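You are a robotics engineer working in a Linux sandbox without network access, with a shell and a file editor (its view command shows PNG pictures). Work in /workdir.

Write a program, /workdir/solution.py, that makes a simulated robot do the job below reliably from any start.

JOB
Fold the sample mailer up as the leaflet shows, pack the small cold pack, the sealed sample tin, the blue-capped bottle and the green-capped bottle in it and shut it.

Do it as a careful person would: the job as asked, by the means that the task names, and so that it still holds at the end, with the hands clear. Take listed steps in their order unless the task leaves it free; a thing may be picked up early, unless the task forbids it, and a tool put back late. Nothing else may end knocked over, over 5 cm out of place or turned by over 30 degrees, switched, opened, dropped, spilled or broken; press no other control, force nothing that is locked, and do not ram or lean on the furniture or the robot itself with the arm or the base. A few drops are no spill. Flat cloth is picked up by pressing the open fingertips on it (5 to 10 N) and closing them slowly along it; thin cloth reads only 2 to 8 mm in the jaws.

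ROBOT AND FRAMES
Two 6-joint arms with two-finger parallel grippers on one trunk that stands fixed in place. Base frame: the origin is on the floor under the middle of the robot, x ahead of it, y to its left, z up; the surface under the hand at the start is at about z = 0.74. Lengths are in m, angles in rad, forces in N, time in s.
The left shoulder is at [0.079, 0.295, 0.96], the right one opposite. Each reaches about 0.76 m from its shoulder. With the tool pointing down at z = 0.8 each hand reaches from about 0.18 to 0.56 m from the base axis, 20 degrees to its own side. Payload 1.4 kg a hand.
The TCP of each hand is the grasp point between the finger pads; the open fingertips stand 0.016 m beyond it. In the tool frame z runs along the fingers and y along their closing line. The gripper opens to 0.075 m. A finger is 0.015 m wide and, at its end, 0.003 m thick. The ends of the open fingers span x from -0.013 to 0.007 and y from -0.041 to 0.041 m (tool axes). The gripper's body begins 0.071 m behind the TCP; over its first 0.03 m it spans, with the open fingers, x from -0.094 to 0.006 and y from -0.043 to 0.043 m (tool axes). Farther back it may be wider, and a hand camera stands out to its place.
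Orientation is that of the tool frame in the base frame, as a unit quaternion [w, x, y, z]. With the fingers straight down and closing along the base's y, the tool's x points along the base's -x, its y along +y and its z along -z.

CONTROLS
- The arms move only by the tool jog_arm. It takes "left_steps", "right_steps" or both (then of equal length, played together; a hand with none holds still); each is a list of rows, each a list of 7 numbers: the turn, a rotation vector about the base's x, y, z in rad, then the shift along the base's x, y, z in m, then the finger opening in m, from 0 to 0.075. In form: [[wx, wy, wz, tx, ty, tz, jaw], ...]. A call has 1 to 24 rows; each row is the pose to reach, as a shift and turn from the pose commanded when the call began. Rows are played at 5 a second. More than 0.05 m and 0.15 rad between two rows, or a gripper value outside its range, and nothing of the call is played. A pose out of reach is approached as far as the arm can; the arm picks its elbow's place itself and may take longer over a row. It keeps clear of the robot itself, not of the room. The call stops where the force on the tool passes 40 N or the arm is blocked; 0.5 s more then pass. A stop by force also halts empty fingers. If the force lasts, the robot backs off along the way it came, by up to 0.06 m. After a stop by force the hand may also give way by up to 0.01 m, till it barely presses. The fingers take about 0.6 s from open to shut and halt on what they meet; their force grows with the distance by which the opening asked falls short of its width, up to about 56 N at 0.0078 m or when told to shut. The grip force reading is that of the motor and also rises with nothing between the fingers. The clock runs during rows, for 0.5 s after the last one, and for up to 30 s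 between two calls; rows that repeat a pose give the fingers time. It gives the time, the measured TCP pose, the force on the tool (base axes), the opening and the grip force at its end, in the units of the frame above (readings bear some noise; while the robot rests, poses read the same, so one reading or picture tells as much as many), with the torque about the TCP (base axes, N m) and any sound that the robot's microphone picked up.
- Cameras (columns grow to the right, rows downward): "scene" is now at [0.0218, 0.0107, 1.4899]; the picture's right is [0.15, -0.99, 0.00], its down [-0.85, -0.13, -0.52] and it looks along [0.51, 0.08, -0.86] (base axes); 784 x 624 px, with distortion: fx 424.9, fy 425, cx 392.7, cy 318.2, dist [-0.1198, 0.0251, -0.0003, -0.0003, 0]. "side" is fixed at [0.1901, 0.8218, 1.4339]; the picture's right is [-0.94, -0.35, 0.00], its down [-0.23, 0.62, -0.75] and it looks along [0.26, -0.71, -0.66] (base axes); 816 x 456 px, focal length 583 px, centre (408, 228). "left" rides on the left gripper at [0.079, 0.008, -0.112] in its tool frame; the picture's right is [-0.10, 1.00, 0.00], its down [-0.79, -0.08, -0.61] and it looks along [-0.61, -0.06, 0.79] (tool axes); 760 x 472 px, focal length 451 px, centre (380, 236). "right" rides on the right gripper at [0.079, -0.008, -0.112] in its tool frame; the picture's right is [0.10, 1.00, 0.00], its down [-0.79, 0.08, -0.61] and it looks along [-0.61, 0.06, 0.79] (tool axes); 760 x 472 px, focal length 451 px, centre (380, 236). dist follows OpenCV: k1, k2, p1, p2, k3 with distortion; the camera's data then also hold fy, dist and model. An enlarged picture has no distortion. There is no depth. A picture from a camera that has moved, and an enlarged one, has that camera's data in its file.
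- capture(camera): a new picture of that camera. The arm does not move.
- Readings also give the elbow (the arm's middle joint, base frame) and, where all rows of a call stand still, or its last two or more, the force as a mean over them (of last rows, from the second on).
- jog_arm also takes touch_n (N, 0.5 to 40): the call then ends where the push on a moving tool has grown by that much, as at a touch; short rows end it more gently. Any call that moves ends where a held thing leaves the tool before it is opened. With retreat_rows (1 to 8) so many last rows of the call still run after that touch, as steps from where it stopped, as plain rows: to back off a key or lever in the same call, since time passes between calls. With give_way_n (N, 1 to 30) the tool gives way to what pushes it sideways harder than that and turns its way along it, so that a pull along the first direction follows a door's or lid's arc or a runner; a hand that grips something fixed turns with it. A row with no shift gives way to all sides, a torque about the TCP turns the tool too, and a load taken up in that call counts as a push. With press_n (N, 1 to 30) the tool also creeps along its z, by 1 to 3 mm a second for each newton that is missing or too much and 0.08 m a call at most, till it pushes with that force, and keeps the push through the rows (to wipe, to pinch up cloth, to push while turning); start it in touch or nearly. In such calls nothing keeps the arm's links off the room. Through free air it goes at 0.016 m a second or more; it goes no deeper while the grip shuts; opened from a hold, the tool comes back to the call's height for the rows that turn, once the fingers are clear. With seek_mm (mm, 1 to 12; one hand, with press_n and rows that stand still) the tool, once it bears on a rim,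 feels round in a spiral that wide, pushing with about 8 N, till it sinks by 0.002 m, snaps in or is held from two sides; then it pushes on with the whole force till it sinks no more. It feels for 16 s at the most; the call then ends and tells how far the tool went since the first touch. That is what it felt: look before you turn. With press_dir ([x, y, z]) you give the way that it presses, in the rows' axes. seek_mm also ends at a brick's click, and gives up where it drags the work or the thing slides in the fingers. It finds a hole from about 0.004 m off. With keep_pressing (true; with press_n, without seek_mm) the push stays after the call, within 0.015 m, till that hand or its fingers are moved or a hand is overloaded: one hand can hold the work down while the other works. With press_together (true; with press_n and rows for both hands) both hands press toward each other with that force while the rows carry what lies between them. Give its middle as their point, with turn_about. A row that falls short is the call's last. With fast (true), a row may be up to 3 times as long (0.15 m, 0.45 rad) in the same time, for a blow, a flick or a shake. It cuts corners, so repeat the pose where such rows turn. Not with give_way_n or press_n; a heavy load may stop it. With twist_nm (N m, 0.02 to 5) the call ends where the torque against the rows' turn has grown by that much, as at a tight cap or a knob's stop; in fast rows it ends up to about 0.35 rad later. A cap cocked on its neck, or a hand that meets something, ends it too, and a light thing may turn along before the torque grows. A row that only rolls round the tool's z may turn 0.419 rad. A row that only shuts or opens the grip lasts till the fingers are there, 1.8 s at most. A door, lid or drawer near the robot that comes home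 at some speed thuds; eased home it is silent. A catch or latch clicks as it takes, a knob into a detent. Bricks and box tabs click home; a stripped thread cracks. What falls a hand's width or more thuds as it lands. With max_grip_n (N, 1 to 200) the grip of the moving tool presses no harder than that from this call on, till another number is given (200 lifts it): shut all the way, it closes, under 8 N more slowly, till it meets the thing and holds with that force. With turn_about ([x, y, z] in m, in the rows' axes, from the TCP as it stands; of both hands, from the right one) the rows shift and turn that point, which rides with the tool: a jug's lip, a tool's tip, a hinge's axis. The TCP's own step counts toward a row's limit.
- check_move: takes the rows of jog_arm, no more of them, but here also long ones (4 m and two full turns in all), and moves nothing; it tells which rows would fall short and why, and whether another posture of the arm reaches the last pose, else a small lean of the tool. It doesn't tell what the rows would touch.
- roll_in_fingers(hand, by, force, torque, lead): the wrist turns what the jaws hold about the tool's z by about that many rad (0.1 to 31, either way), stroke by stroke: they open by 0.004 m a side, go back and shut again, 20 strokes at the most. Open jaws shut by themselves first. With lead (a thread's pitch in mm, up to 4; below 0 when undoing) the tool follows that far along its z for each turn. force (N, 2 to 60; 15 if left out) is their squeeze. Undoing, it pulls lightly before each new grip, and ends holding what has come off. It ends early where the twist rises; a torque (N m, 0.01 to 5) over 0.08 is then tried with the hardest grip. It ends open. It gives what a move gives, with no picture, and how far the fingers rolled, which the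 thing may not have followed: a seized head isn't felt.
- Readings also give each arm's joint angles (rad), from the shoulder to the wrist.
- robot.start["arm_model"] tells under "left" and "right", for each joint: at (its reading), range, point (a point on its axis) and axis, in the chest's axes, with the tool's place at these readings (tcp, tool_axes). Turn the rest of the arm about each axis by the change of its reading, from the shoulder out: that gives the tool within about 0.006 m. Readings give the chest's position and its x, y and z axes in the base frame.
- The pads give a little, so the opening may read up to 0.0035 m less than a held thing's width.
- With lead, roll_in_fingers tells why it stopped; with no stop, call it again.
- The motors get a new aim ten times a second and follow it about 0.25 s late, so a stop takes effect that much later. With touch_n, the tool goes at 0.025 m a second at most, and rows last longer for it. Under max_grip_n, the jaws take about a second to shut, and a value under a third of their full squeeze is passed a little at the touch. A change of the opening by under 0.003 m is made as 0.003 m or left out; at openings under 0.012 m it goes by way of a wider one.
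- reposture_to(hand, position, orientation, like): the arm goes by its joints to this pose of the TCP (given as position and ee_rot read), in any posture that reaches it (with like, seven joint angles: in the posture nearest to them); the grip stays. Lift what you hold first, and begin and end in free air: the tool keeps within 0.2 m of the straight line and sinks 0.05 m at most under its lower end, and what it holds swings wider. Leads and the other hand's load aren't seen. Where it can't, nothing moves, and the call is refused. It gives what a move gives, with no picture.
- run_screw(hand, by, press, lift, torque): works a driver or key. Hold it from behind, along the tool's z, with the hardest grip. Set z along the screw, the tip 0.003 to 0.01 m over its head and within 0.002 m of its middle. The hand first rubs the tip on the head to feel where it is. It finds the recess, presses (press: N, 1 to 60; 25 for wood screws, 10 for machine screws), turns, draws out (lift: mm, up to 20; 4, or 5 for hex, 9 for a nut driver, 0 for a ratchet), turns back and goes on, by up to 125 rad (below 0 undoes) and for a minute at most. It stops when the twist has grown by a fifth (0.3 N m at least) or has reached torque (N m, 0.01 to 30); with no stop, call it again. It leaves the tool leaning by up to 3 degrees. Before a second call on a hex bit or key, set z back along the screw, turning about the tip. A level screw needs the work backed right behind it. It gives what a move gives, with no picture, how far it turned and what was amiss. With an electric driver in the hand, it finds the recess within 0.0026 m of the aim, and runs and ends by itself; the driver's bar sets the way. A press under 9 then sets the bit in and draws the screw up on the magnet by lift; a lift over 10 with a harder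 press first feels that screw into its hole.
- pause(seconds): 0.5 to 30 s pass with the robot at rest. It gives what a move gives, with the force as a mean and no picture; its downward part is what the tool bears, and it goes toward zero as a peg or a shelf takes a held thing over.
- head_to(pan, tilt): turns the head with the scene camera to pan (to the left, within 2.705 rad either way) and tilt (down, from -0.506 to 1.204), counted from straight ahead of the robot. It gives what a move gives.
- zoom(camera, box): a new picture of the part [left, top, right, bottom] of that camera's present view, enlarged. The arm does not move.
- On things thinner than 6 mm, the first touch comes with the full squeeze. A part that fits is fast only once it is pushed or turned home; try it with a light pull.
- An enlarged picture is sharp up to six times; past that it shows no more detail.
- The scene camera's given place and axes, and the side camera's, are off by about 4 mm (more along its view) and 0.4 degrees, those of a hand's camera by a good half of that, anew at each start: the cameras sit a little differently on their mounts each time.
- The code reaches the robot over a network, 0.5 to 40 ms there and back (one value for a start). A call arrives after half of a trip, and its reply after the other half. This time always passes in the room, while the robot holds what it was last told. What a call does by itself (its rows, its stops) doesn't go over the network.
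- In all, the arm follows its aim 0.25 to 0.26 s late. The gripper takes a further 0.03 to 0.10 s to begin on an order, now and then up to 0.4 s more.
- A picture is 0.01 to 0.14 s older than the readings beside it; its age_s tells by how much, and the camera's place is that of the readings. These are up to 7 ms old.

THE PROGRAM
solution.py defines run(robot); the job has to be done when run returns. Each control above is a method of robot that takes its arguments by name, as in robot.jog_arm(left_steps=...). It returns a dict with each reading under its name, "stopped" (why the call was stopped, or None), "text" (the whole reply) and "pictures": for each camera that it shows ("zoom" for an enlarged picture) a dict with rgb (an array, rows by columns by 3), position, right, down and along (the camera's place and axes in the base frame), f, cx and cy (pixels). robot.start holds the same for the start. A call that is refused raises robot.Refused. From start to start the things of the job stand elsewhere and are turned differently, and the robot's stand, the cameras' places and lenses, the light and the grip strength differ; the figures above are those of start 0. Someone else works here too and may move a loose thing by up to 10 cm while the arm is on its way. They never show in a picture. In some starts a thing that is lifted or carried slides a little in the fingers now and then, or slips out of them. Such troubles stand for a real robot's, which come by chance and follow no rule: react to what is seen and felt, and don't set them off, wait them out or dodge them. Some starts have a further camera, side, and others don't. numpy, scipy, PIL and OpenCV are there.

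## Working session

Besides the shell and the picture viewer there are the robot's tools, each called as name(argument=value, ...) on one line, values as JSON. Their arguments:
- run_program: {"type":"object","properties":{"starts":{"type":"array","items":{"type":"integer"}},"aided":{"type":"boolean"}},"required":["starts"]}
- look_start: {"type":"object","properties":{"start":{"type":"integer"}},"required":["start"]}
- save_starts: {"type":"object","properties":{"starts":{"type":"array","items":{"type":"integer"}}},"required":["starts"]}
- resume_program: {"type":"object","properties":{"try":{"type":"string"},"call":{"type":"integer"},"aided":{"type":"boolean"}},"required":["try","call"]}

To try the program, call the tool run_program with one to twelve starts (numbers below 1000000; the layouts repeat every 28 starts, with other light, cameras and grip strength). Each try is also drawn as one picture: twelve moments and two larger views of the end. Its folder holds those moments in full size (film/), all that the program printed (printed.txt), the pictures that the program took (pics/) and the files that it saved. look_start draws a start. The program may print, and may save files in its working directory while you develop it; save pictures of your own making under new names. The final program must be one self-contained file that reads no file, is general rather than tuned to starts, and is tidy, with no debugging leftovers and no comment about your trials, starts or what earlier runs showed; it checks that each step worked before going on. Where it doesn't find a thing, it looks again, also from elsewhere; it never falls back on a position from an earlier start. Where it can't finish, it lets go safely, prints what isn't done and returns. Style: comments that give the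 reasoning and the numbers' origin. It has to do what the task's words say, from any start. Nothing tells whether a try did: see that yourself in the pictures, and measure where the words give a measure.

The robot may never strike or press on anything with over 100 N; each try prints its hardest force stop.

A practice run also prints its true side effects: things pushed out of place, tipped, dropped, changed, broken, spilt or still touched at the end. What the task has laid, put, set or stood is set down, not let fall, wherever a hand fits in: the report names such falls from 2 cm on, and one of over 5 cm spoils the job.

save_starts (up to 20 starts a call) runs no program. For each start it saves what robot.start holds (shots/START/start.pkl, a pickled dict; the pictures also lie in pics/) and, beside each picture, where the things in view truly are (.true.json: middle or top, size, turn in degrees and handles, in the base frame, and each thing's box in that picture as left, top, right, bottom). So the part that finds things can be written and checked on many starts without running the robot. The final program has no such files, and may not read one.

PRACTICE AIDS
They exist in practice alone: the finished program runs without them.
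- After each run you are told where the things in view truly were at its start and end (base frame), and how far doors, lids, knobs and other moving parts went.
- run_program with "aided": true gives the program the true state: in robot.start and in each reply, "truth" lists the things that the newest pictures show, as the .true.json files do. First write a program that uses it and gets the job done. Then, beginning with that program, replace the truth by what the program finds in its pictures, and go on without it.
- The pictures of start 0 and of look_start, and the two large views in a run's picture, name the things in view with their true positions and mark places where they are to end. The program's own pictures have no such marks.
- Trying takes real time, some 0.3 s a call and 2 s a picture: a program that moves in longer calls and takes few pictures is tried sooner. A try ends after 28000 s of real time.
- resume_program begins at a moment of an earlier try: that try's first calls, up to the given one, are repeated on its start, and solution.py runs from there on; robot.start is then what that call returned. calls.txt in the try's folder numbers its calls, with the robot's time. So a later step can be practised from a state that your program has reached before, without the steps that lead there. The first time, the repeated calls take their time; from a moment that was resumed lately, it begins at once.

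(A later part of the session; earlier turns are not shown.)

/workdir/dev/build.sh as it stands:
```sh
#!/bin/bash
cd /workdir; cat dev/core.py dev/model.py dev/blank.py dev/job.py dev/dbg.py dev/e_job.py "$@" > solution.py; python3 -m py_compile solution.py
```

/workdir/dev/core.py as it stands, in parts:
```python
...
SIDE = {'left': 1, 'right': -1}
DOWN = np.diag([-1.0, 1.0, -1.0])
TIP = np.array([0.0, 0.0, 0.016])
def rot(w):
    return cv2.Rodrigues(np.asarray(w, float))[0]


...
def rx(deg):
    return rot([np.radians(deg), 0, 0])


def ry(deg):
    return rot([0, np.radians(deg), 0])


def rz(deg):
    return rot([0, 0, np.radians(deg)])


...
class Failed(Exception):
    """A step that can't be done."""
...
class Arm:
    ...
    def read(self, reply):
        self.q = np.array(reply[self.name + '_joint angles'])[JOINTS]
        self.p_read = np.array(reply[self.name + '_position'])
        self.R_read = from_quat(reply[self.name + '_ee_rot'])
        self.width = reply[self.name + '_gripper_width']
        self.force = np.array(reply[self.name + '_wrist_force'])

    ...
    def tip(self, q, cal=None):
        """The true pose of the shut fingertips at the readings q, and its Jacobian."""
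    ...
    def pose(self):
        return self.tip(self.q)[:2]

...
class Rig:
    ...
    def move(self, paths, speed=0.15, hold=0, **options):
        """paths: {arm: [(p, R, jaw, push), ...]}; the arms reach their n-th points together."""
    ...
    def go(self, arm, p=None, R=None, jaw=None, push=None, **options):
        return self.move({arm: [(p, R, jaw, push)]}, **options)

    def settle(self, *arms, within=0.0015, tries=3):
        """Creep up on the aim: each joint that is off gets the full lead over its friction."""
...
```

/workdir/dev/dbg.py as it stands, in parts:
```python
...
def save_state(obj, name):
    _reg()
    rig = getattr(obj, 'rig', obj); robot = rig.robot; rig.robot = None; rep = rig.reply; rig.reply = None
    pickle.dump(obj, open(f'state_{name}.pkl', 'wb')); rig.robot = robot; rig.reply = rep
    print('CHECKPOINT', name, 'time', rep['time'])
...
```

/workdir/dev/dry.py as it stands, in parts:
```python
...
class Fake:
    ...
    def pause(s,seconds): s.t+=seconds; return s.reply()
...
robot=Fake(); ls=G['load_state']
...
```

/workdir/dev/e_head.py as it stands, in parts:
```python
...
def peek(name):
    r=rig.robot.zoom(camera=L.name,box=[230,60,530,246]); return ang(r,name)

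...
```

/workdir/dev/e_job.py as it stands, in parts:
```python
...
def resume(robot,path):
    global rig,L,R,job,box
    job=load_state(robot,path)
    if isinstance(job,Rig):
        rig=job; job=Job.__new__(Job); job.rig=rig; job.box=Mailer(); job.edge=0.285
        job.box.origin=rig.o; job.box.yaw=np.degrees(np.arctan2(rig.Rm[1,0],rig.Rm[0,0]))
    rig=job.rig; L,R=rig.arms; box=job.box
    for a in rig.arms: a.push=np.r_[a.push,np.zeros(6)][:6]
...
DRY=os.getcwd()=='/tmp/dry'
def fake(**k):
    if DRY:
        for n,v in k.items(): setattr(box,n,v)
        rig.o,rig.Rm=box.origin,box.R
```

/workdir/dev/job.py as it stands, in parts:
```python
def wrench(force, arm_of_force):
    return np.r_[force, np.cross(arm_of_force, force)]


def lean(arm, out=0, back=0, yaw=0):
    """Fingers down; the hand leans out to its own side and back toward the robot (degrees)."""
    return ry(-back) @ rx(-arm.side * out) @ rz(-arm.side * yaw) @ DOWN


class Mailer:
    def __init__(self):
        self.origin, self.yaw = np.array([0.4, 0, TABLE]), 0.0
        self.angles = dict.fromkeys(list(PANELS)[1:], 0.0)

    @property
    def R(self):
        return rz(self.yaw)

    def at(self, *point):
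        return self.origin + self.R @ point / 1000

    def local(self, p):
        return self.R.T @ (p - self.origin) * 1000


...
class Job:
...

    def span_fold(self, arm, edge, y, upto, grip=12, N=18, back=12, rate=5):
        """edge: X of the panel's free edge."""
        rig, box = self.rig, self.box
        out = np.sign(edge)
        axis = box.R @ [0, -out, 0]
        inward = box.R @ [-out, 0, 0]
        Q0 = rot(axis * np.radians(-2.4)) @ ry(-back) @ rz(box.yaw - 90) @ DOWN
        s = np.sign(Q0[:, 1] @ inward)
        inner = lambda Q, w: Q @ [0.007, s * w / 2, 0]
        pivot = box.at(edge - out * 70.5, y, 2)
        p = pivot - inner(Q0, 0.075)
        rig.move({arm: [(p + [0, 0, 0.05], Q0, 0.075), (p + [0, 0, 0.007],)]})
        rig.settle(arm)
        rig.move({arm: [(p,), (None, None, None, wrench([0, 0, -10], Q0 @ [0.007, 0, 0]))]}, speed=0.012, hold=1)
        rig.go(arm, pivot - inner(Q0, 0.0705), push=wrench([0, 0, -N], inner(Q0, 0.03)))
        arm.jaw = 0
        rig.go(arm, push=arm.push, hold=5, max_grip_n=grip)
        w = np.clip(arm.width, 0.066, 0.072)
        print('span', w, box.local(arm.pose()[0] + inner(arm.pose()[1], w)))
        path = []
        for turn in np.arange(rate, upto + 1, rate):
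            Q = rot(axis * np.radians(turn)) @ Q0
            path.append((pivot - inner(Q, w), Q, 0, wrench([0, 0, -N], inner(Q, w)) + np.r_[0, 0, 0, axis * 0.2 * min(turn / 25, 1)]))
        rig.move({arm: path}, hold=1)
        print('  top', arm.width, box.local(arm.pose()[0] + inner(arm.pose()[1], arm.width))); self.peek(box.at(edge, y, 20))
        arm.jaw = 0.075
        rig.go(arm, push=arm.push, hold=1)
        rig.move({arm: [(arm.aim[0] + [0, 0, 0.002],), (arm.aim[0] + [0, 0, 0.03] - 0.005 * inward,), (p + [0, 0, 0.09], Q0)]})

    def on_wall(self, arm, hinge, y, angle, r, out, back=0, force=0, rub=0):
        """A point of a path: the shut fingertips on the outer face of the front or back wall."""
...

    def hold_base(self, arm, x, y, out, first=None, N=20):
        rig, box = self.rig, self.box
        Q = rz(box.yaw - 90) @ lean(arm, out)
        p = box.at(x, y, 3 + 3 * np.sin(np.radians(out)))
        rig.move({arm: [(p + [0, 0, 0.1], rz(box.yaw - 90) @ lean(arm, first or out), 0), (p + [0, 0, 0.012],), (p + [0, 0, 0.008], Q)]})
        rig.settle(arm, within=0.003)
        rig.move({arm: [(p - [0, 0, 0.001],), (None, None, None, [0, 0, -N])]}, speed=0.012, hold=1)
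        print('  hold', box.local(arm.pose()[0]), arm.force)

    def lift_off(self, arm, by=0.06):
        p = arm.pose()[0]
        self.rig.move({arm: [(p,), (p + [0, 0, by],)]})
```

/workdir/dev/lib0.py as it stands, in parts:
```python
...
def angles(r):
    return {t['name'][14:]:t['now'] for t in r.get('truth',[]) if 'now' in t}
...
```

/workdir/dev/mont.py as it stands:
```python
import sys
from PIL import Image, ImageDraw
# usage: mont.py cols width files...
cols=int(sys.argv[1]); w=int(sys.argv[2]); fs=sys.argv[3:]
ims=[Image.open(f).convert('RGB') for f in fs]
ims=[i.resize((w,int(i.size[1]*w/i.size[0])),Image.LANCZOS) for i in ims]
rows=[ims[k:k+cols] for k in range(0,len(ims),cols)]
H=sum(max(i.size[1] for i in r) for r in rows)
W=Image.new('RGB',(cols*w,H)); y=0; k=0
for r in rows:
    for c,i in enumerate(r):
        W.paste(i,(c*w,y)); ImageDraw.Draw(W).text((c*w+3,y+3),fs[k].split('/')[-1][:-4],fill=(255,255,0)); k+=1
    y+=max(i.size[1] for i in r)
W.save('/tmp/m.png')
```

```bash
cd /workdir; ls runs/036_start0/pics/*.png; python3 dev/mont.py 3 520 $(ls runs/036_start0/pics/*.png | head -6); tail -26 runs/036_start0/calls.txt | tr '\n' ';'
```

```text
runs/036_start0/pics/175_zoom.png
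runs/036_start0/pics/187_zoom.png
runs/036_start0/pics/189_zoom.png
runs/036_start0/pics/192_zoom.png
runs/036_start0/pics/194_zoom.png
runs/036_start0/pics/198_zoom.png
runs/036_start0/pics/201_zoom.png
runs/036_start0/pics/203_zoom.png
140 227.2 s zoom;141 229.6 s jog_arm;142 232.0 s jog_arm;143 234.5 s jog_arm;144 237.5 s jog_arm;145 238.7 s jog_arm;146 239.6 s jog_arm;147 240.6 s jog_arm;148 241.5 s jog_arm;149 245.2 s jog_arm;150 245.3 s zoom;151 247.8 s jog_arm;152 247.8 s zoom;153 248.6 s jog_arm;154 252.3 s jog_arm;155 252.3 s zoom;156 254.3 s jog_arm;157 254.3 s zoom;158 255.3 s jog_arm;159 256.2 s jog_arm;160 257.1 s jog_arm;161 257.1 s zoom;162 277.7 s pause;163 277.7 s zoom;164 280.2 s jog_arm;165 280.3 s zoom;
```

View /tmp/m.png

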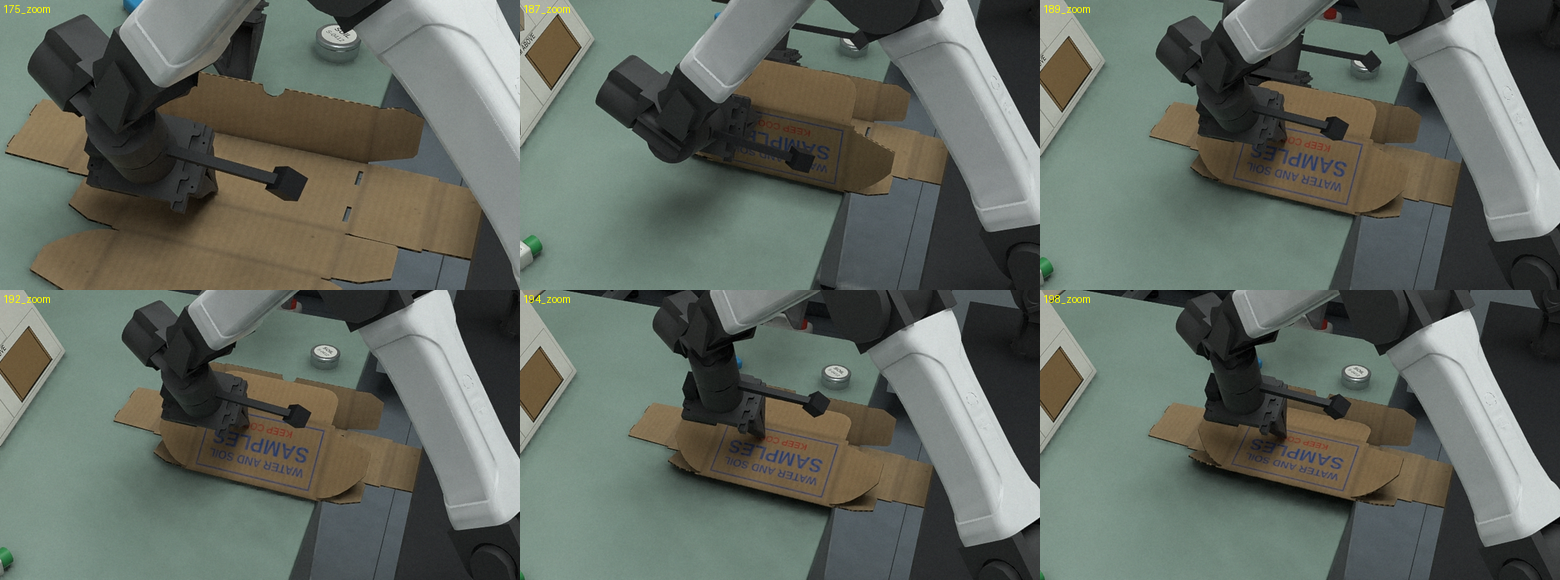

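```bash
cd /workdir
cat > dev/x.py <<'E'
def crease(th): return 5*(13+0.35*th)
def ang(n): return box.angles[n]
@guard
def run(robot):
    resume(robot,'/workdir/runs/035_start0/state_fw.pkl'); R.bias*=0
    y=-30; pk=lambda: job.peek(box.at(50,0,50),half=200,update=True)
    job.lift_off(L)
    rig.move({R:[(box.at(-90,y,120),)],L:[(box.at(295,y,80),lean(L,58))]})
    job.hold_base(R,0,y,25,10); pk()
    rig.go(L,box.at(295,y,15)); rig.settle(L); print(tip(L))
    path=[(box.at(260,y,12),)]
    for th in range(10,101,10):
        path.append(job.on_wall(L,54,y,th+4,np.interp(th,[10,100],[200,208]),np.interp(th,[40,100],[60,45]),force=1))
    rig.move({L:path[:6]},speed=0.08); pk()
    rig.move({L:path[6:]},speed=0.08,hold=5); print(tip(L),box.local(L.aim[0])); pk()
    path=[job.on_wall(L,54,y,th,205,ln) for th,ln in ((85,52),(70,58),(55,64),(40,68))]+[(box.at(190,y,60),lean(L,70))]
    rig.move({L:path},speed=0.12); pk()
    save_state(job,'bw1')
    if not DRY and ang('back wall')<38: return
    path=[(box.at(130,y,36),)]
    for th,r,ln,f in [(40,55,70,0),(55,55,68,0.5),(65,55,62,1.5),(78,55,56,2.5),(90,55,50,4),(100,55,45,4.3),(110,54,40,4.7)]:
        path.append(job.on_wall(L,54,y,th,r,ln,force=f))
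    rig.move({L:path},speed=0.06); print(tip(L),box.local(L.aim[0])); pk()
    if not DRY and ang('back wall')<85: return
    rig.go(L,push=job.on_wall(L,54,y,110,54,40,force=4.7,rub=0.6)[3])
    p,Q=R.pose(); rig.move({R:[(p,),(p-0.095*Q[:,2],),(box.at(-190,y,120),)]}); job.peek(box.at(50,0,50),half=200)
    rig.move({L:[job.on_wall(L,54,y,th,r,ln,force=crease(th)/r,rub=0.6) for th,r,ln in ((120,53,35),(130,52,30),(143,50,25))]},speed=0.04,hold=1)
    print(tip(L),box.local(L.aim[0])); job.peek(box.at(0,0,50),half=200)
    b=L.bias.copy(); rig.settle(L); print(tip(L),L.force); job.peek(box.at(0,0,50),half=200)
    rig.pause(20); job.peek(box.at(0,0,50),half=200); L.bias=b
    rig.move({L:[job.on_wall(L,54,y,t,52,ln,force=f) for t,ln,f in ((130,30,4),(115,38,2),(100,45,0.5),(80,55,0),(65,60,0))]},speed=0.08); pk()
    save_state(job,'bw')
E
dev/build.sh dev/x.py; python3 dev/dry.py | grep -v truth
```

```text
  hold [-49.1722   4.1629 -61.646 ] [0 0 0]
[295.6 -27.3  20.1]
[  2.6 -28.1 199.5] [  6.6349 -30.     204.0582]
[ 24.5 -25.3  51.3] [ 38.35   -30.      53.2695]
[ 31.6 -16.7  -0.2] [ 15.3463 -30.      33.2868]
[ 16.2 -33.2  33.4] [0 0 0]
dry time 64 calls 22
```

resume_program(try="runs/035_start0", call=140, aided=true)

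```text
start 0: the program ran to its end; ended at 291 s after 31 calls; force stops 0; side effects: none; picture: runs/037_start0/film.png
truly, at the start (base frame, m): sample mailer middle [0.434, 0.024, 0.741], turned -102.0 degrees; small cold pack middle [0.553, -0.292, 0.749], turned -42.0 degrees; sample mailer inside top [0.438, 0.023, 0.743], turned -102.0 degrees; sealed sample tin middle [0.346, -0.294, 0.751], turned 144.0 degrees; blue-capped bottle middle [0.389, 0.423, 0.753], turned -12.0 degrees; green-capped bottle middle [0.626, 0.329, 0.753], turned -111.0 degrees; sample mailer right front ear middle [0.324, -0.079, 0.741], turned to -0.0 degrees (shut 90.0, open 0.0); sample mailer left front ear middle [0.377, 0.163, 0.741], turned to -0.0 degrees (shut 90.0, open 0.0); sample mailer right outer wall middle [0.405, -0.109, 0.741], turned to -0.0 degrees (shut 90.0, open 0.0); sample mailer right wall top middle [0.397, -0.144, 0.741], turned to 0.0 degrees (shut 90.0, open 0.0); sample mailer right inner wall middle [0.39, -0.179, 0.741], turned to 0.0 degrees (shut 90.0, open 0.0); sample mailer front wall middle [0.35, 0.042, 0.741], turned to 0.0 degrees (shut 90.0, open 0.0); sample mailer left wall top middle [0.47, 0.192, 0.741], turned to 0.0 degrees (shut 90.0, open 0.0); sample mailer left outer wall middle [0.463, 0.157, 0.741], turned to -0.0 degrees (shut 90.0, open 0.0); sample mailer left inner wall middle [0.478, 0.226, 0.741], turned to 0.0 degrees (shut 90.0, open 0.0); sample mailer right back ear middle [0.49, -0.115, 0.741], turned to 0.0 degrees (shut 90.0, open 0.0)
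truly, at the end (base frame, m): sample mailer middle [0.354, -0.149, 0.742], turned -12.0 degrees; small cold pack middle [0.553, -0.292, 0.749], turned -42.0 degrees; sample mailer inside top [0.355, -0.145, 0.743], turned -12.0 degrees; sealed sample tin middle [0.346, -0.294, 0.751], turned 144.0 degrees; blue-capped bottle middle [0.389, 0.423, 0.753], turned -12.0 degrees; green-capped bottle middle [0.626, 0.329, 0.753], turned -111.0 degrees; sample mailer lid middle [0.379, -0.027, 0.835], turned to 0.1 degrees (shut 90.0, open 0.0); sample mailer right front ear middle [0.458, -0.242, 0.771], turned to -30.7 degrees (shut 90.0, open 0.0); sample mailer tuck flap middle [0.386, 0.008, 0.906], turned to 26.8 degrees (shut 90.0, open 0.0); sample mailer front wall middle [0.342, -0.206, 0.773], turned to 82.2 degrees (shut 90.0, open 0.0); sample mailer back wall middle [0.369, -0.077, 0.768], turned to 53.1 degrees (shut 90.0, open 0.0); sample mailer right lid wing middle [0.492, -0.051, 0.836], turned to 1.3 degrees (shut 90.0, open 0.0); sample mailer left lid wing middle [0.265, -0.004, 0.836], turned to 0.3 degrees (shut 90.0, open 0.0); sample mailer right outer wall middle [0.487, -0.176, 0.742], turned to -0.0 degrees (shut 90.0, open 0.0); sample mailer right back ear middle [0.49, -0.103, 0.766], turned to 0.3 degrees (shut 90.0, open 0.0); sample mailer right wall top middle [0.522, -0.183, 0.742], turned to 0.1 degrees (shut 90.0, open 0.0)
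truly, parts that move: sample mailer right front ear turns from 90 (shut) to 0 (open) degrees: -0 at the start, -30.9 to -0 on the way, -30.7 at the end; sample mailer left front ear turns from 90 (shut) to 0 (open) degrees: -0 at the start, -30.9 to -0 on the way, -30.9 at the end; sample mailer right outer wall turns from 90 (shut) to 0 (open) degrees: -0 at the start, -0 to -0 on the way, -0 at the end; sample mailer right wall top turns from 90 (shut) to 0 (open) degrees: 0 at the start, 0 to 0.1 on the way, 0.1 at the end; sample mailer right inner wall turns from 90 (shut) to 0 (open) degrees: 0 at the start, 0 to 0 on the way, 0 at the end; sample mailer front wall turns from 90 (shut) to 0 (open) degrees: 0 at the start, 0 to 86 on the way, 82.2 at the end; sample mailer left wall top turns from 90 (shut) to 0 (open) degrees: 0 at the start, 0 to 0 on the way, 0 at the end; sample mailer left outer wall turns from 90 (shut) to 0 (open) degrees: -0 at the start, -0.9 to -0 on the way, -0.9 at the end
  hold [ -8.7806 -31.7339   0.592 ] [-1.3  0.  24. ]
   truth  [0.373, -0.048, 0.741] y91.0 t0 FW=81 LFE=-31 LOW=-1 RFE=-31 TF=26
[295.3 -31.8  16.2]
   truth  [0.373, -0.048, 0.741] y91.0 t0 BW=39 FW=81 LFE=-31 lid=12 RFE=-31 RLW=1 TF=33
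[  4.2 -30.1 208.2] [  6.6349 -30.     204.0582]
   truth  [0.373, -0.048, 0.741] y91.0 t0 BW=88 FW=81 LFE=-31 lid=11 RFE=-31 RLW=1 TF=35
   truth  [0.373, -0.048, 0.741] y91.0 t0 BW=39 FW=81 lid=1 RFE=-31 RLW=1 TF=27
CHECKPOINT bw1 time 255.0
[ 31.5 -30.8  57.1] [ 38.35   -30.      53.2695]
   truth  [0.373, -0.048, 0.741] y91.0 t0 BW=111 FW=81 lid=-1 RFE=-31 TF=27
   truth  [0.36, -0.105, 0.741] y84.0 t0 BW=63 FW=82 RFE=-31 RLW=1 TF=27
[ 29.3 -19.5   6.3] [ 15.3463 -30.      33.2868]
   truth  [0.355, -0.132, 0.741] y83.0 t0 BW=60 FW=82 RFE=-31 RLW=1 TF=27
[ 14.8 -30.3  34. ] [ 2.1 -0.7 -1.1]
   truth  [0.355, -0.146, 0.743] y78.0 t2 BW=60 FW=82 RFE=-31 RLW=1 TF=27
   truth  [0.355, -0.146, 0.743] y78.0 t1 BW=60 FW=82 RFE=-31 RLW=1 TF=27
   truth  [0.354, -0.149, 0.742] y78.0 t0 BW=53 FW=82 RFE=-31 RLW=1 TF=27
CHECKPOINT bw time 291.4
```

```bash
cd /workdir
grep -n " 255.0 " runs/037_start0/calls.txt
python3 - <<'E'
s=open('/workdir/dev/job.py').read()
a=s.index('    def hold_base'); b=s.index('    def lift_off')
s=s[:a]+'''    def press_at(self, arm, x, y, z, out, first=None, N=20, come=0):
        rig, box = self.rig, self.box
        Q = rz(box.yaw - 90) @ lean(arm, out)
        p = box.at(x, y, z + 3 * np.sin(np.radians(out)))
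        rig.move({arm: [(p + box.R @ [come, 0, 0.1], rz(box.yaw - 90) @ lean(arm, first or out), 0), (p + box.R @ [come, 0, 0.012],), (p + [0, 0, 0.008], Q)]})
        rig.settle(arm, within=0.003)
        rig.move({arm: [(p - [0, 0, 0.001],), (None, None, None, [0, 0, -N])]}, speed=0.012, hold=1)
        print('  hold', box.local(arm.pose()[0]), arm.force)

'''+s[b:]
open('/workdir/dev/job.py','w').write(s)
E
cat > dev/x.py <<'E'
def crease(th): return 5*(13+0.35*th)
def ang(n): return box.angles[n]
@guard
def run(robot):
    resume(robot,'/workdir/runs/037_start0/state_bw1.pkl')
    y=-30; pk=lambda: job.peek(box.at(50,0,50),half=200,update=True)
    path=[(box.at(130,y,36),)]
    for th,r,ln,f in [(40,55,70,0),(55,55,68,0.5),(65,55,62,1.5),(78,55,56,2.5),(90,55,50,3.5),(100,55,45,3.8),(105,55,42,4),(90,55,50,2),(70,55,58,0.5),(55,55,64,0)]:
        path.append(job.on_wall(L,54,y,th,r,ln,force=f))
    rig.move({L:path},speed=0.06)
    p,Q=R.pose(); rig.move({R:[(p,),(p+[0,0,0.01],rz(box.yaw-90)@lean(R,10)),(p+[0,0,0.1],)]}); pk()
    job.press_at(R,-59,y,0,60,N=10,come=-0.02); pk()
    rig.move({L:[job.on_wall(L,54,y,th,r,ln,force=f,rub=0.5) for th,r,ln,f in ((70,56,58,1),(90,55,50,3),(105,54,42,4),(120,53,35,5),(130,52,30,5.5),(143,50,25,6.3))]},speed=0.05,hold=1)
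    print(tip(L),box.local(L.aim[0]),tip(R)); job.peek(box.at(0,0,50),half=200)
    b=L.bias.copy(); rig.settle(L); print(tip(L),L.force); job.peek(box.at(0,0,50),half=200)
    rig.pause(15); job.peek(box.at(0,0,50),half=200); L.bias=b
    rig.move({L:[job.on_wall(L,54,y,t,52,ln,force=f) for t,ln,f in ((130,30,4),(115,38,2),(100,45,0.5),(80,55,0),(65,60,0))]},speed=0.08); pk()
    p=R.pose()[0]; rig.move({R:[(p,),(p+box.R@[-0.03,0,0.02],),(box.at(-150,y,120),)],L:[(None,),(box.at(110,y,60),),(box.at(160,y,120),)]}); pk()
    save_state(job,'bw')
E
dev/build.sh dev/x.py; python3 dev/dry.py | grep -v truth
```

```text
155:155 255.0 s jog_arm
156:156 255.0 s zoom
  hold [-77.2112 -26.9669 -40.7182] [0 0 0]
[ 24.7 -20.    3.7] [ 15.3463 -30.      33.2868] [-77.2 -27.  -40.7]
[ 14.5 -32.   39.3] [0 0 0]
dry time 42 calls 13
```

resume_program(try="runs/037_start0", call=156, aided=true)

```text
start 0: the program ran to its end; ended at 295 s after 18 calls; force stops 0; side effects: none; picture: runs/038_start0/film.png
truly, at the start (base frame, m): sample mailer middle [0.434, 0.024, 0.741], turned -102.0 degrees; small cold pack middle [0.553, -0.292, 0.749], turned -42.0 degrees; sample mailer inside top [0.438, 0.023, 0.743], turned -102.0 degrees; sealed sample tin middle [0.346, -0.294, 0.751], turned 144.0 degrees; blue-capped bottle middle [0.389, 0.423, 0.753], turned -12.0 degrees; green-capped bottle middle [0.626, 0.329, 0.753], turned -111.0 degrees; sample mailer right front ear middle [0.324, -0.079, 0.741], turned to -0.0 degrees (shut 90.0, open 0.0); sample mailer left front ear middle [0.377, 0.163, 0.741], turned to -0.0 degrees (shut 90.0, open 0.0); sample mailer right outer wall middle [0.405, -0.109, 0.741], turned to -0.0 degrees (shut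 90.0, open 0.0); sample mailer right wall top middle [0.397, -0.144, 0.741], turned to 0.0 degrees (shut 90.0, open 0.0); sample mailer right inner wall middle [0.39, -0.179, 0.741], turned to 0.0 degrees (shut 90.0, open 0.0); sample mailer front wall middle [0.35, 0.042, 0.741], turned to 0.0 degrees (shut 90.0, open 0.0); sample mailer left wall top middle [0.47, 0.192, 0.741], turned to 0.0 degrees (shut 90.0, open 0.0); sample mailer left outer wall middle [0.463, 0.157, 0.741], turned to -0.0 degrees (shut 90.0, open 0.0); sample mailer left inner wall middle [0.478, 0.226, 0.741], turned to 0.0 degrees (shut 90.0, open 0.0); sample mailer right back ear middle [0.49, -0.115, 0.741], turned to 0.0 degrees (shut 90.0, open 0.0)
truly, at the end (base frame, m): sample mailer middle [0.374, -0.052, 0.741], turned -1.0 degrees; small cold pack middle [0.553, -0.292, 0.749], turned -42.0 degrees; sample mailer inside top [0.374, -0.048, 0.743], turned -1.0 degrees; sealed sample tin middle [0.346, -0.294, 0.751], turned 144.0 degrees; blue-capped bottle middle [0.389, 0.423, 0.753], turned -12.0 degrees; green-capped bottle middle [0.626, 0.329, 0.753], turned -111.0 degrees; sample mailer lid middle [0.375, 0.023, 0.857], turned to 0.4 degrees (shut 90.0, open 0.0); sample mailer tuck flap middle [0.375, 0.024, 0.936], turned to 26.8 degrees (shut 90.0, open 0.0); sample mailer right lid wing middle [0.491, 0.02, 0.857], turned to 0.5 degrees (shut 90.0, open 0.0); sample mailer front wall middle [0.372, -0.112, 0.773], turned to 80.4 degrees (shut 90.0, open 0.0); sample mailer back wall middle [0.375, 0.008, 0.774], turned to 79.2 degrees (shut 90.0, open 0.0); sample mailer right front ear middle [0.493, -0.126, 0.77], turned to -28.6 degrees (shut 90.0, open 0.0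); sample mailer right back ear middle [0.499, 0.005, 0.772], turned to -1.2 degrees (shut 90.0, open 0.0); sample mailer left lid wing middle [0.259, 0.026, 0.857], turned to 0.3 degrees (shut 90.0, open 0.0); sample mailer left front ear middle [0.252, -0.121, 0.77], turned to -30.9 degrees (shut 90.0, open 0.0); sample mailer left back ear middle [0.251, 0.011, 0.772], turned to -1.2 degrees (shut 90.0, open 0.0)
truly, parts that move: sample mailer right front ear turns from 90 (shut) to 0 (open) degrees: -0 at the start, -30.9 to -0 on the way, -28.6 at the end; sample mailer left front ear turns from 90 (shut) to 0 (open) degrees: -0 at the start, -30.9 to -0 on the way, -30.9 at the end; sample mailer right outer wall turns from 90 (shut) to 0 (open) degrees: -0 at the start, -0 to -0 on the way, 0 at the end; sample mailer right wall top turns from 90 (shut) to 0 (open) degrees: 0 at the start, 0 to 0.1 on the way, 0.1 at the end; sample mailer right inner wall turns from 90 (shut) to 0 (open) degrees: 0 at the start, 0 to 0 on the way, 0 at the end; sample mailer front wall turns from 90 (shut) to 0 (open) degrees: 0 at the start, 0 to 86 on the way, 80.4 at the end; sample mailer left wall top turns from 90 (shut) to 0 (open) degrees: 0 at the start, 0 to 0 on the way, 0 at the end; sample mailer left outer wall turns from 90 (shut) to 0 (open) degrees: -0 at the start, -0.9 to -0 on the way, -0.9 at the end
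   truth  [0.374, -0.051, 0.741] y90.0 t0 BW=51 FW=79 RFE=-31 TF=27
  hold [-60.4162 -29.5748   0.9794] [-2.1 -1.1 12.2]
   truth  [0.373, -0.052, 0.741] y89.0 t0 BW=50 FW=79 LFE=-31 RFE=-31 TF=27
[ 29.6 -26.8  24.2] [ 15.3463 -30.      33.2868] [-58.9 -31.6   1. ]
   truth  [0.373, -0.053, 0.741] y89.0 t0 BW=136 FW=79 LBE=-1 LFE=-31 RBE=-1 RFE=-30 TF=27
[ 27.5 -27.2  25. ] [-1.   7.7  1.1]
   truth  [0.373, -0.053, 0.742] y89.0 t0 BW=136 FW=79 LBE=-2 LFE=-31 RBE=-2 RFE=-30 TF=27
   truth  [0.373, -0.053, 0.742] y89.0 t1 BW=137 FW=79 LBE=-3 LFE=-31 RBE=-3 RFE=-30 TF=27
   truth  [0.374, -0.052, 0.741] y89.0 t0 BW=79 FW=80 LFE=-31 RBE=-1 RFE=-29 TF=27
   truth  [0.374, -0.052, 0.741] y89.0 t0 BW=79 FW=80 LBE=-1 LFE=-31 RBE=-1 RFE=-29 TF=27
CHECKPOINT bw time 295.2
```

```bash
cd /workdir
tail -1 runs/038_start0/calls.txt
python3 - <<'E'
s=open('/workdir/dev/job.py').read()
s+='''
    def on_front(self, angle, y, r=42):
        """The pose of a hand that holds the front wall from its top edge."""
        box = self.box
        a = np.radians(angle)
        return box.at(-54 - r * np.cos(a), y, 1.5 + r * np.sin(a)), box.R @ ry(angle - 90) @ rz(-90) @ DOWN

    def take_front(self, arm, y):
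        rig = self.rig
        p, Q = self.on_front(self.box.angles['front wall'], y)
        rig.move({arm: [(p - 0.06 * Q[:, 2], Q, 0.045), (p,)]})
        rig.settle(arm, within=0.003)
        arm.jaw = 0
        rig.go(arm, hold=4, max_grip_n=20)
        print('  pinch', arm.width)
'''
open('/workdir/dev/job.py','w').write(s)
E
cat > dev/x.py <<'E'
@guard
def run(robot):
    resume(robot,'/workdir/runs/038_start0/state_bw.pkl')
    y=-35; pk=lambda: job.peek(box.at(-30,0,50),half=200,update=True)
    for th in (100,60,100,40,108):
        job.take_front(R,y); a0=box.angles['front wall']
        rig.move({R:[job.on_front(t,y) for t in np.linspace(a0,th,5)]},hold=3); job.peek(box.at(-30,0,50),half=200)
        back=np.clip(82,th-25,th+15)
        rig.move({R:[job.on_front(back,y)]}); rig.go(R,jaw=0.07,hold=2); pk()
        p,Q=R.aim; rig.go(R,p-0.06*Q[:,2]); pk()
E
dev/build.sh dev/x.py; ANG=80 python3 dev/dry.py | grep -v truth
```

```text
174 295.2 s zoom
  pinch 0.0
  pinch 0.0
  pinch 0.0
  pinch 0.0
  pinch 0.0
dry time 56 calls 45
```

resume_program(try="runs/038_start0", call=174, aided=true)

```text
start 0: the program ran to its end; ended at 357 s after 45 calls; force stops 0; side effects: none; picture: runs/039_start0/film.png
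truly, at the start (base frame, m): sample mailer middle [0.434, 0.024, 0.741], turned -102.0 degrees; small cold pack middle [0.553, -0.292, 0.749], turned -42.0 degrees; sample mailer inside top [0.438, 0.023, 0.743], turned -102.0 degrees; sealed sample tin middle [0.346, -0.294, 0.751], turned 144.0 degrees; blue-capped bottle middle [0.389, 0.423, 0.753], turned -12.0 degrees; green-capped bottle middle [0.626, 0.329, 0.753], turned -111.0 degrees; sample mailer right front ear middle [0.324, -0.079, 0.741], turned to -0.0 degrees (shut 90.0, open 0.0); sample mailer left front ear middle [0.377, 0.163, 0.741], turned to -0.0 degrees (shut 90.0, open 0.0); sample mailer right outer wall middle [0.405, -0.109, 0.741], turned to -0.0 degrees (shut 90.0, open 0.0); sample mailer right wall top middle [0.397, -0.144, 0.741], turned to 0.0 degrees (shut 90.0, open 0.0); sample mailer right inner wall middle [0.39, -0.179, 0.741], turned to 0.0 degrees (shut 90.0, open 0.0); sample mailer front wall middle [0.35, 0.042, 0.741], turned to 0.0 degrees (shut 90.0, open 0.0); sample mailer left wall top middle [0.47, 0.192, 0.741], turned to 0.0 degrees (shut 90.0, open 0.0); sample mailer left outer wall middle [0.463, 0.157, 0.741], turned to -0.0 degrees (shut 90.0, open 0.0); sample mailer left inner wall middle [0.478, 0.226, 0.741], turned to 0.0 degrees (shut 90.0, open 0.0); sample mailer right back ear middle [0.49, -0.115, 0.741], turned to 0.0 degrees (shut 90.0, open 0.0)
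truly, at the end (base frame, m): sample mailer middle [0.379, -0.055, 0.741], turned -1.0 degrees; small cold pack middle [0.553, -0.292, 0.749], turned -42.0 degrees; sample mailer inside top [0.379, -0.051, 0.743], turned -1.0 degrees; sealed sample tin middle [0.346, -0.294, 0.751], turned 144.0 degrees; blue-capped bottle middle [0.389, 0.423, 0.753], turned -12.0 degrees; green-capped bottle middle [0.626, 0.329, 0.753], turned -111.0 degrees; sample mailer front wall middle [0.378, -0.113, 0.773], turned to 82.2 degrees (shut 90.0, open 0.0); sample mailer lid middle [0.381, 0.035, 0.853], turned to 0.3 degrees (shut 90.0, open 0.0); sample mailer tuck flap middle [0.381, 0.046, 0.932], turned to 26.7 degrees (shut 90.0, open 0.0); sample mailer right front ear middle [0.5, -0.123, 0.771], turned to -19.9 degrees (shut 90.0, open 0.0); sample mailer right lid wing middle [0.497, 0.032, 0.854], turned to 0.5 degrees (shut 90.0, open 0.0); sample mailer back wall middle [0.38, 0.009, 0.773], turned to 72.2 degrees (shut 90.0, open 0.0); sample mailer right outer wall middle [0.515, -0.057, 0.742], turned to 0.0 degrees (shut 90.0, open 0.0); sample mailer left lid wing middle [0.265, 0.037, 0.853], turned to 0.3 degrees (shut 90.0, open 0.0); sample mailer left front ear middle [0.257, -0.123, 0.771], turned to -30.8 degrees (shut 90.0, open 0.0); sample mailer right back ear middle [0.504, 0.007, 0.771], turned to -1.2 degrees (shut 90.0, open 0.0)
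truly, parts that move: sample mailer right front ear turns from 90 (shut) to 0 (open) degrees: -0 at the start, -30.9 to -0 on the way, -19.9 at the end; sample mailer left front ear turns from 90 (shut) to 0 (open) degrees: -0 at the start, -30.9 to -0 on the way, -30.8 at the end; sample mailer right outer wall turns from 90 (shut) to 0 (open) degrees: -0 at the start, -0 to 0.1 on the way, 0 at the end; sample mailer right wall top turns from 90 (shut) to 0 (open) degrees: 0 at the start, 0 to 0.1 on the way, 0.1 at the end; sample mailer right inner wall turns from 90 (shut) to 0 (open) degrees: 0 at the start, 0 to 0 on the way, 0 at the end; sample mailer front wall turns from 90 (shut) to 0 (open) degrees: 0 at the start, 0 to 105.5 on the way, 82.2 at the end; sample mailer left wall top turns from 90 (shut) to 0 (open) degrees: 0 at the start, 0 to 0 on the way, 0 at the end; sample mailer left outer wall turns from 90 (shut) to 0 (open) degrees: -0 at the start, -0 to -0 on the way, -0 at the end
  pinch 0.0027
   truth  [0.375, -0.051, 0.743] y89.0 t1 BW=78 FW=98 LFE=-31 RBE=-1 RFE=-29 TF=27
   truth  [0.373, -0.052, 0.741] y89.0 t0 BW=76 FW=82 LFE=-31 RBE=-1 RFE=-29 TF=27
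   truth  [0.373, -0.052, 0.741] y89.0 t0 BW=76 FW=82 LFE=-31 RBE=-1 RFE=-29 TF=27
  pinch 0.0027
   truth  [0.376, -0.055, 0.743] y89.0 t1 BW=76 FW=60 LFE=-31 RBE=-1 RFE=-21 TF=27
   truth  [0.375, -0.052, 0.742] y89.0 t0 BW=75 FW=74 LFE=-31 RBE=-1 RFE=-23 TF=27
   truth  [0.375, -0.052, 0.742] y89.0 t0 BW=75 FW=74 LFE=-31 RBE=-1 RFE=-23 TF=27
  pinch 0.0027
   truth  [0.377, -0.051, 0.743] y89.0 t1 BW=74 FW=98 LFE=-31 RBE=-1 RFE=-23 TF=27
   truth  [0.376, -0.052, 0.741] y89.0 t0 BW=74 FW=82 LFE=-31 RBE=-1 RFE=-23 TF=27
   truth  [0.376, -0.052, 0.741] y89.0 t0 BW=74 FW=82 LFE=-31 RBE=-1 RFE=-23 TF=27
  pinch 0.0027
   truth  [0.378, -0.058, 0.758] y89.0 t17 BW=74 FW=57 LFE=-31 RBE=-1 RFE=-9 TF=27
   truth  [0.379, -0.055, 0.742] y89.0 t0 BW=73 FW=68 LFE=-31 RFE=-17 TF=27
   truth  [0.379, -0.055, 0.742] y89.0 t0 BW=73 FW=68 LFE=-31 RBE=-1 RFE=-17 TF=27
  pinch 0.0027
   truth  [0.381, -0.053, 0.743] y89.0 t2 BW=72 FW=106 LFE=-31 RBE=-1 RFE=-20 TF=27
   truth  [0.379, -0.055, 0.741] y89.0 t0 BW=72 FW=82 LFE=-31 RBE=-1 RFE=-20 TF=27
   truth  [0.379, -0.055, 0.741] y89.0 t0 BW=72 FW=82 LFE=-31 RBE=-1 RFE=-20 TF=27
```

```bash
cd /workdir
python3 - <<'E'
s=open('/workdir/dev/job.py').read()
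a=s.index('    def span_fold')
s=s[:a]+'''    def span_fold(self, arm, edge, away, back=12, grip=12, N=18):
        """edge: a point of the panel's free edge; away: the direction from its crease to that edge."""
        rig, box = self.rig, self.box
        away = box.R @ [*away, 0]
        axis = np.cross(away, UP)
        Q0 = rot(axis * np.radians(-2.4)) @ facing(away, 0, back)
        s = -np.sign(Q0[:, 1] @ away)
        inner = lambda Q, w: Q @ [0.007, s * w / 2, 0]
        pivot = box.at(*edge, 2) - 0.0705 * away
        p = pivot - inner(Q0, 0.075)
        for _ in range(4):
            rig.move({arm: [(p + 0.06 * UP, Q0, 0.075), (p + 0.007 * UP,)]})
            rig.settle(arm)
            rig.move({arm: [(p,), (None, None, None, wrench(-10 * UP, Q0 @ [0.007, 0, 0]))]}, speed=0.012, hold=1)
            rig.go(arm, pivot - inner(Q0, 0.0705), push=wrench(-N * UP, inner(Q0, 0.03)))
            arm.jaw = 0
            rig.go(arm, push=arm.push, hold=5, max_grip_n=grip)
            w = np.clip(arm.width, 0.066, 0.072)
            print('  span', arm.width, end='')
            path = []
            for turn in np.arange(5, 41, 5):
                Q = rot(axis * np.radians(turn)) @ Q0
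                path.append((pivot - inner(Q, w), Q, 0, wrench(-N * UP, inner(Q, w)) + np.r_[0, 0, 0, axis * 0.2 * min(turn / 25, 1)]))
            rig.move({arm: path}, hold=1)
            held = arm.width > 0.052
            print('  top', arm.width)
            arm.jaw = 0.075
            rig.go(arm, push=arm.push, hold=1)
            rig.move({arm: [(arm.aim[0] + 0.002 * UP,), (arm.aim[0] + 0.03 * UP + 0.005 * away,), (p + 0.06 * UP, Q0)]})
            if held:
                return
        raise Failed('a flat panel could not be lifted')

    def on_wall(self, side, y, angle, r, out, force=0):
        """A point of a path: the shut fingertips on the outer face of the front (side -1) or back wall."""
        box, a = self.box, np.radians(angle)
        along, normal = np.array([side * np.cos(a), 0, np.sin(a)]), np.array([-side * np.sin(a), 0, np.cos(a)])
        clear = 1.5 + 3 * abs(np.sin(np.radians(angle + out)))
        return box.at(*([54 * side, y, 1.5] + r * along - clear * normal)), facing(side * box.R[:, 0], out), 0, force * box.R @ normal

    def wall_arc(self, side, y, first, last, rest):
        """The path that takes a wall from one angle to another; rest: where it would stay by itself."""
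        path = []
        for angle in np.linspace(first, last, 2 + int(abs(last - first) / 12)):
            r = np.interp(angle, [60, 140], [56, 52])
            out = np.interp(angle, *(([25, 60, 140], [55, 55, 25]) if side < 0 else ([45, 90, 140], [70, 50, 25])))
            path.append(self.on_wall(side, y, angle, r, out, np.clip(angle - rest, 0, 13 + 0.35 * angle) * 5 / r))
        return path

    def press_at(self, arm, point, Q, N, first=None, come=np.zeros(3)):
        rig = self.rig
        p = self.box.at(*point) + (0.003 * abs(Q[2, 1]) + 0.007 * abs(Q[2, 0])) * UP
        rig.move({arm: [(p + come + 0.1 * UP, Q if first is None else first, 0), (p + come + 0.012 * UP,), (p + 0.008 * UP, Q)]})
        rig.settle(arm, within=0.003)
        rig.move({arm: [(p - 0.001 * UP,), (None, None, None, -N * UP)]}, speed=0.012, hold=1)
        print('  hold', self.box.local(arm.pose()[0]), arm.force)

    def let_up(self, arm, *shifts, Q=None):
        p = arm.pose()[0]
        self.rig.move({arm: [(p,), (p + 0.008 * UP, Q)] + [(p + d,) for d in shifts]})

    def overfold(self, side, rest, angle=158, y=-30):
        rig, box = self.rig, self.box
        pusher, stop = rig.arms[::side]
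        away = side * box.R[:, 0]
        if pusher.aim[0] @ away < box.origin @ away + 0.06:
            raise Failed('bad')
        self.press_at(stop, (-58.5 * side, y, 0), facing(-away, 60), 10, come=-0.03 * away)
        rig.move({pusher: self.wall_arc(side, y, rest - 10, 138, rest)}, speed=0.06)
        p = stop.pose()[0]
        rig.move({stop: [(p,), (p + 0.01 * UP - 0.01 * away,), (p + 0.02 * UP - 0.11 * away,)]})
        extra = 0
        for k in range(5):
            x, _, z = box.local(pusher.pose()[0])
            r = np.hypot(side * x - 54, z - 1.5)
            now = np.degrees(np.arctan2(z - 1.5, side * x - 54) + 2 / r)
            print('  wall', round(now), round(r), round(extra, 1), pusher.force)
            if k and now > angle - 2:
                break
            extra = min(extra + (0.3 * np.radians(angle - now) * r if k else 0), 12)
            rig.move({pusher: [self.on_wall(side, y, angle, np.clip(r, 45, 55), 25, 6.5 + extra)]}, speed=0.04, hold=1)
        self.peek(box.at(0, 0, 40), half=200)
        rig.pause(20)
        rig.move({pusher: self.wall_arc(side, y, 140, 70, 105)}, speed=0.08)
        rig.move({pusher: [(box.at(130 * side, y, 60),)]})

    def raise_walls(self, y=-30):
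        rig, box = self.rig, self.box
        L, R = rig.arms
        X = box.R[:, 0]
        self.press_at(L, (32, y, 3), facing(X, 40), 20)
        rig.move({R: [(box.at(-132, y, 60), facing(-X, 55), 0), (box.at(-132, y, 15),)]})
        rig.settle(R)
        rig.move({R: [(box.at(-112, y, 13),)] + self.wall_arc(-1, y, 25, 112, 18) + self.wall_arc(-1, y, 95, 45, 65)}, speed=0.06)
        self.let_up(L, 0.08 * UP)
        rig.move({R: [(box.at(-130, y, 60),), (box.at(-110, y, 130), facing(-X, 25))], L: [(box.at(295, y, 80), facing(X, 58))]})
        self.peek(box.at(0, 0, 40), half=200, update=True)
        self.press_at(R, (0, y, 3), facing(-X, 28), 20)
        rig.go(L, box.at(295, y, 15))
        rig.settle(L)
        swing = [self.on_wall(1, y, a, np.interp(a, [14, 108], [200, 208]), np.interp(a, [44, 108], [60, 45]), 1) for a in np.linspace(14, 108, 10)]
        back = [self.on_wall(1, y, a, 205, out) for a, out in ((85, 52), (70, 58), (55, 64), (40, 68))]
        rig.move({L: [(box.at(260, y, 12),)] + swing + swing[-1:] * 5 + back + [(box.at(190, y, 60), facing(X, 70))]}, speed=0.09)
        self.peek(box.at(0, 0, 40), half=200, update=True)
        rig.move({L: [(box.at(130, y, 36),)] + self.wall_arc(1, y, 40, 106, 45) + self.wall_arc(1, y, 90, 45, 60)}, speed=0.06)
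        self.let_up(R, 0.1 * UP)
        self.peek(box.at(0, 0, 40), half=200, update=True)
        self.overfold(1, 55)
        self.peek(box.at(0, 0, 40), half=200, update=True)
        rig.move({R: [(box.at(-130, y, 35), facing(-X, 55))]})
        self.overfold(-1, 55)
        self.peek(box.at(0, 0, 40), half=200, update=True)

    def on_front(self, angle, y, r=42):
        """The pose of a hand that holds the front wall from its top edge."""
        box, a = self.box, np.radians(angle)
        return box.at(-54 - r * np.cos(a), y, 1.5 + r * np.sin(a)), box.R @ ry(angle - 90) @ rz(-90) @ DOWN

    def carry(self, arm, origin, yaw, y=-35):
        rig, box = self.rig, self.box
        angle = min(box.angles['front wall'], 82)
        p, Q = self.on_front(angle, y)
        rig.move({arm: [(p - 0.06 * Q[:, 2], Q, 0.045), (p,)]})
        rig.settle(arm, within=0.003)
        arm.jaw = 0
        rig.go(arm, hold=4, max_grip_n=25)
        print('  pinch', arm.width)
        path = []
        for box.origin, box.yaw in zip(np.linspace(box.origin, origin, 12), np.linspace(box.yaw, yaw, 12)):
            p, Q = self.on_front(angle, y)
            path.append((p + 0.008 * UP, Q))
        rig.move({arm: path + [(p + 0.002 * UP,)]}, speed=0.08)
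        rig.settle(arm, within=0.003)
        rig.move({arm: [(None, None, 0.04), (None,), (None,), (p - 0.06 * Q[:, 2],)]})
'''
s=s.replace('''class Mailer:''','''def facing(away, out, back=0):
    """Fingers that close along the level direction away, the hand leaning that way and toward the robot."""
    s = np.sign(away[1])
    return rz(np.degrees(np.arctan2(-s * away[0], s * away[1]))) @ ry(-back) @ rx(-s * out) @ DOWN


class Mailer:''')
open('/workdir/dev/job.py','w').write(s)
s=open('/workdir/dev/core.py').read()
s=s.replace("DOWN = np.diag","UP = np.array([0.0, 0.0, 1.0])\nDOWN = np.diag")
open('/workdir/dev/core.py','w').write(s)
E
cat > dev/x.py <<'E'
@guard
def run(robot):
    resume(robot,'/workdir/runs/034_start0/state_spans.pkl')
    job.raise_walls()
    save_state(job,'walls')
    rig.move({L:[(box.at(200,0,100),),([0.36,0.36,0.9],DOWN)],R:[(box.at(-130,-30,120),)]})
    job.carry(R,np.array([0.42,0,0.74]),0); fake()
    job.peek(box.at(0,0,40),half=200,update=True)
    save_state(job,'square')
E
dev/build.sh dev/x.py; ANG=80 python3 dev/dry.py | grep -v truth
```

```text
  hold [ 96.2826   6.7456 -83.4122] [0 0 0]
  hold [-53.2596  -0.5396 -59.6586] [0 0 0]
  hold [-75.9316 -25.6773 -43.1356] [0 0 0]
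  wall 155 52 0 [0 0 0]
  wall -174 46 0 [0 0 0]
  wall -131 44 12 [0 0 0]
  wall -133 42 12 [0 0 0]
  wall -133 42 12 [0 0 0]
  hold [ 79.8208 -17.1839 -48.6428] [0 0 0]
  wall 150 54 0 [0 0 0]
  wall 176 50 0 [0 0 0]
  pinch 0.0
  miss right 0.022 [0.62 0.47 2.03 0.46 1.54 2.  ]
  miss right 0.022 [0.62 0.47 2.03 0.46 1.54 2.  ]
  miss right 0.022 [0.62 0.47 2.03 0.46 1.54 2.  ]
  miss right 0.022 [0.62 0.47 2.03 0.46 1.54 2.  ]
  miss right 0.024 [0.63 0.32 1.98 0.66 1.53 2.  ]
dry time 151 calls 59
```

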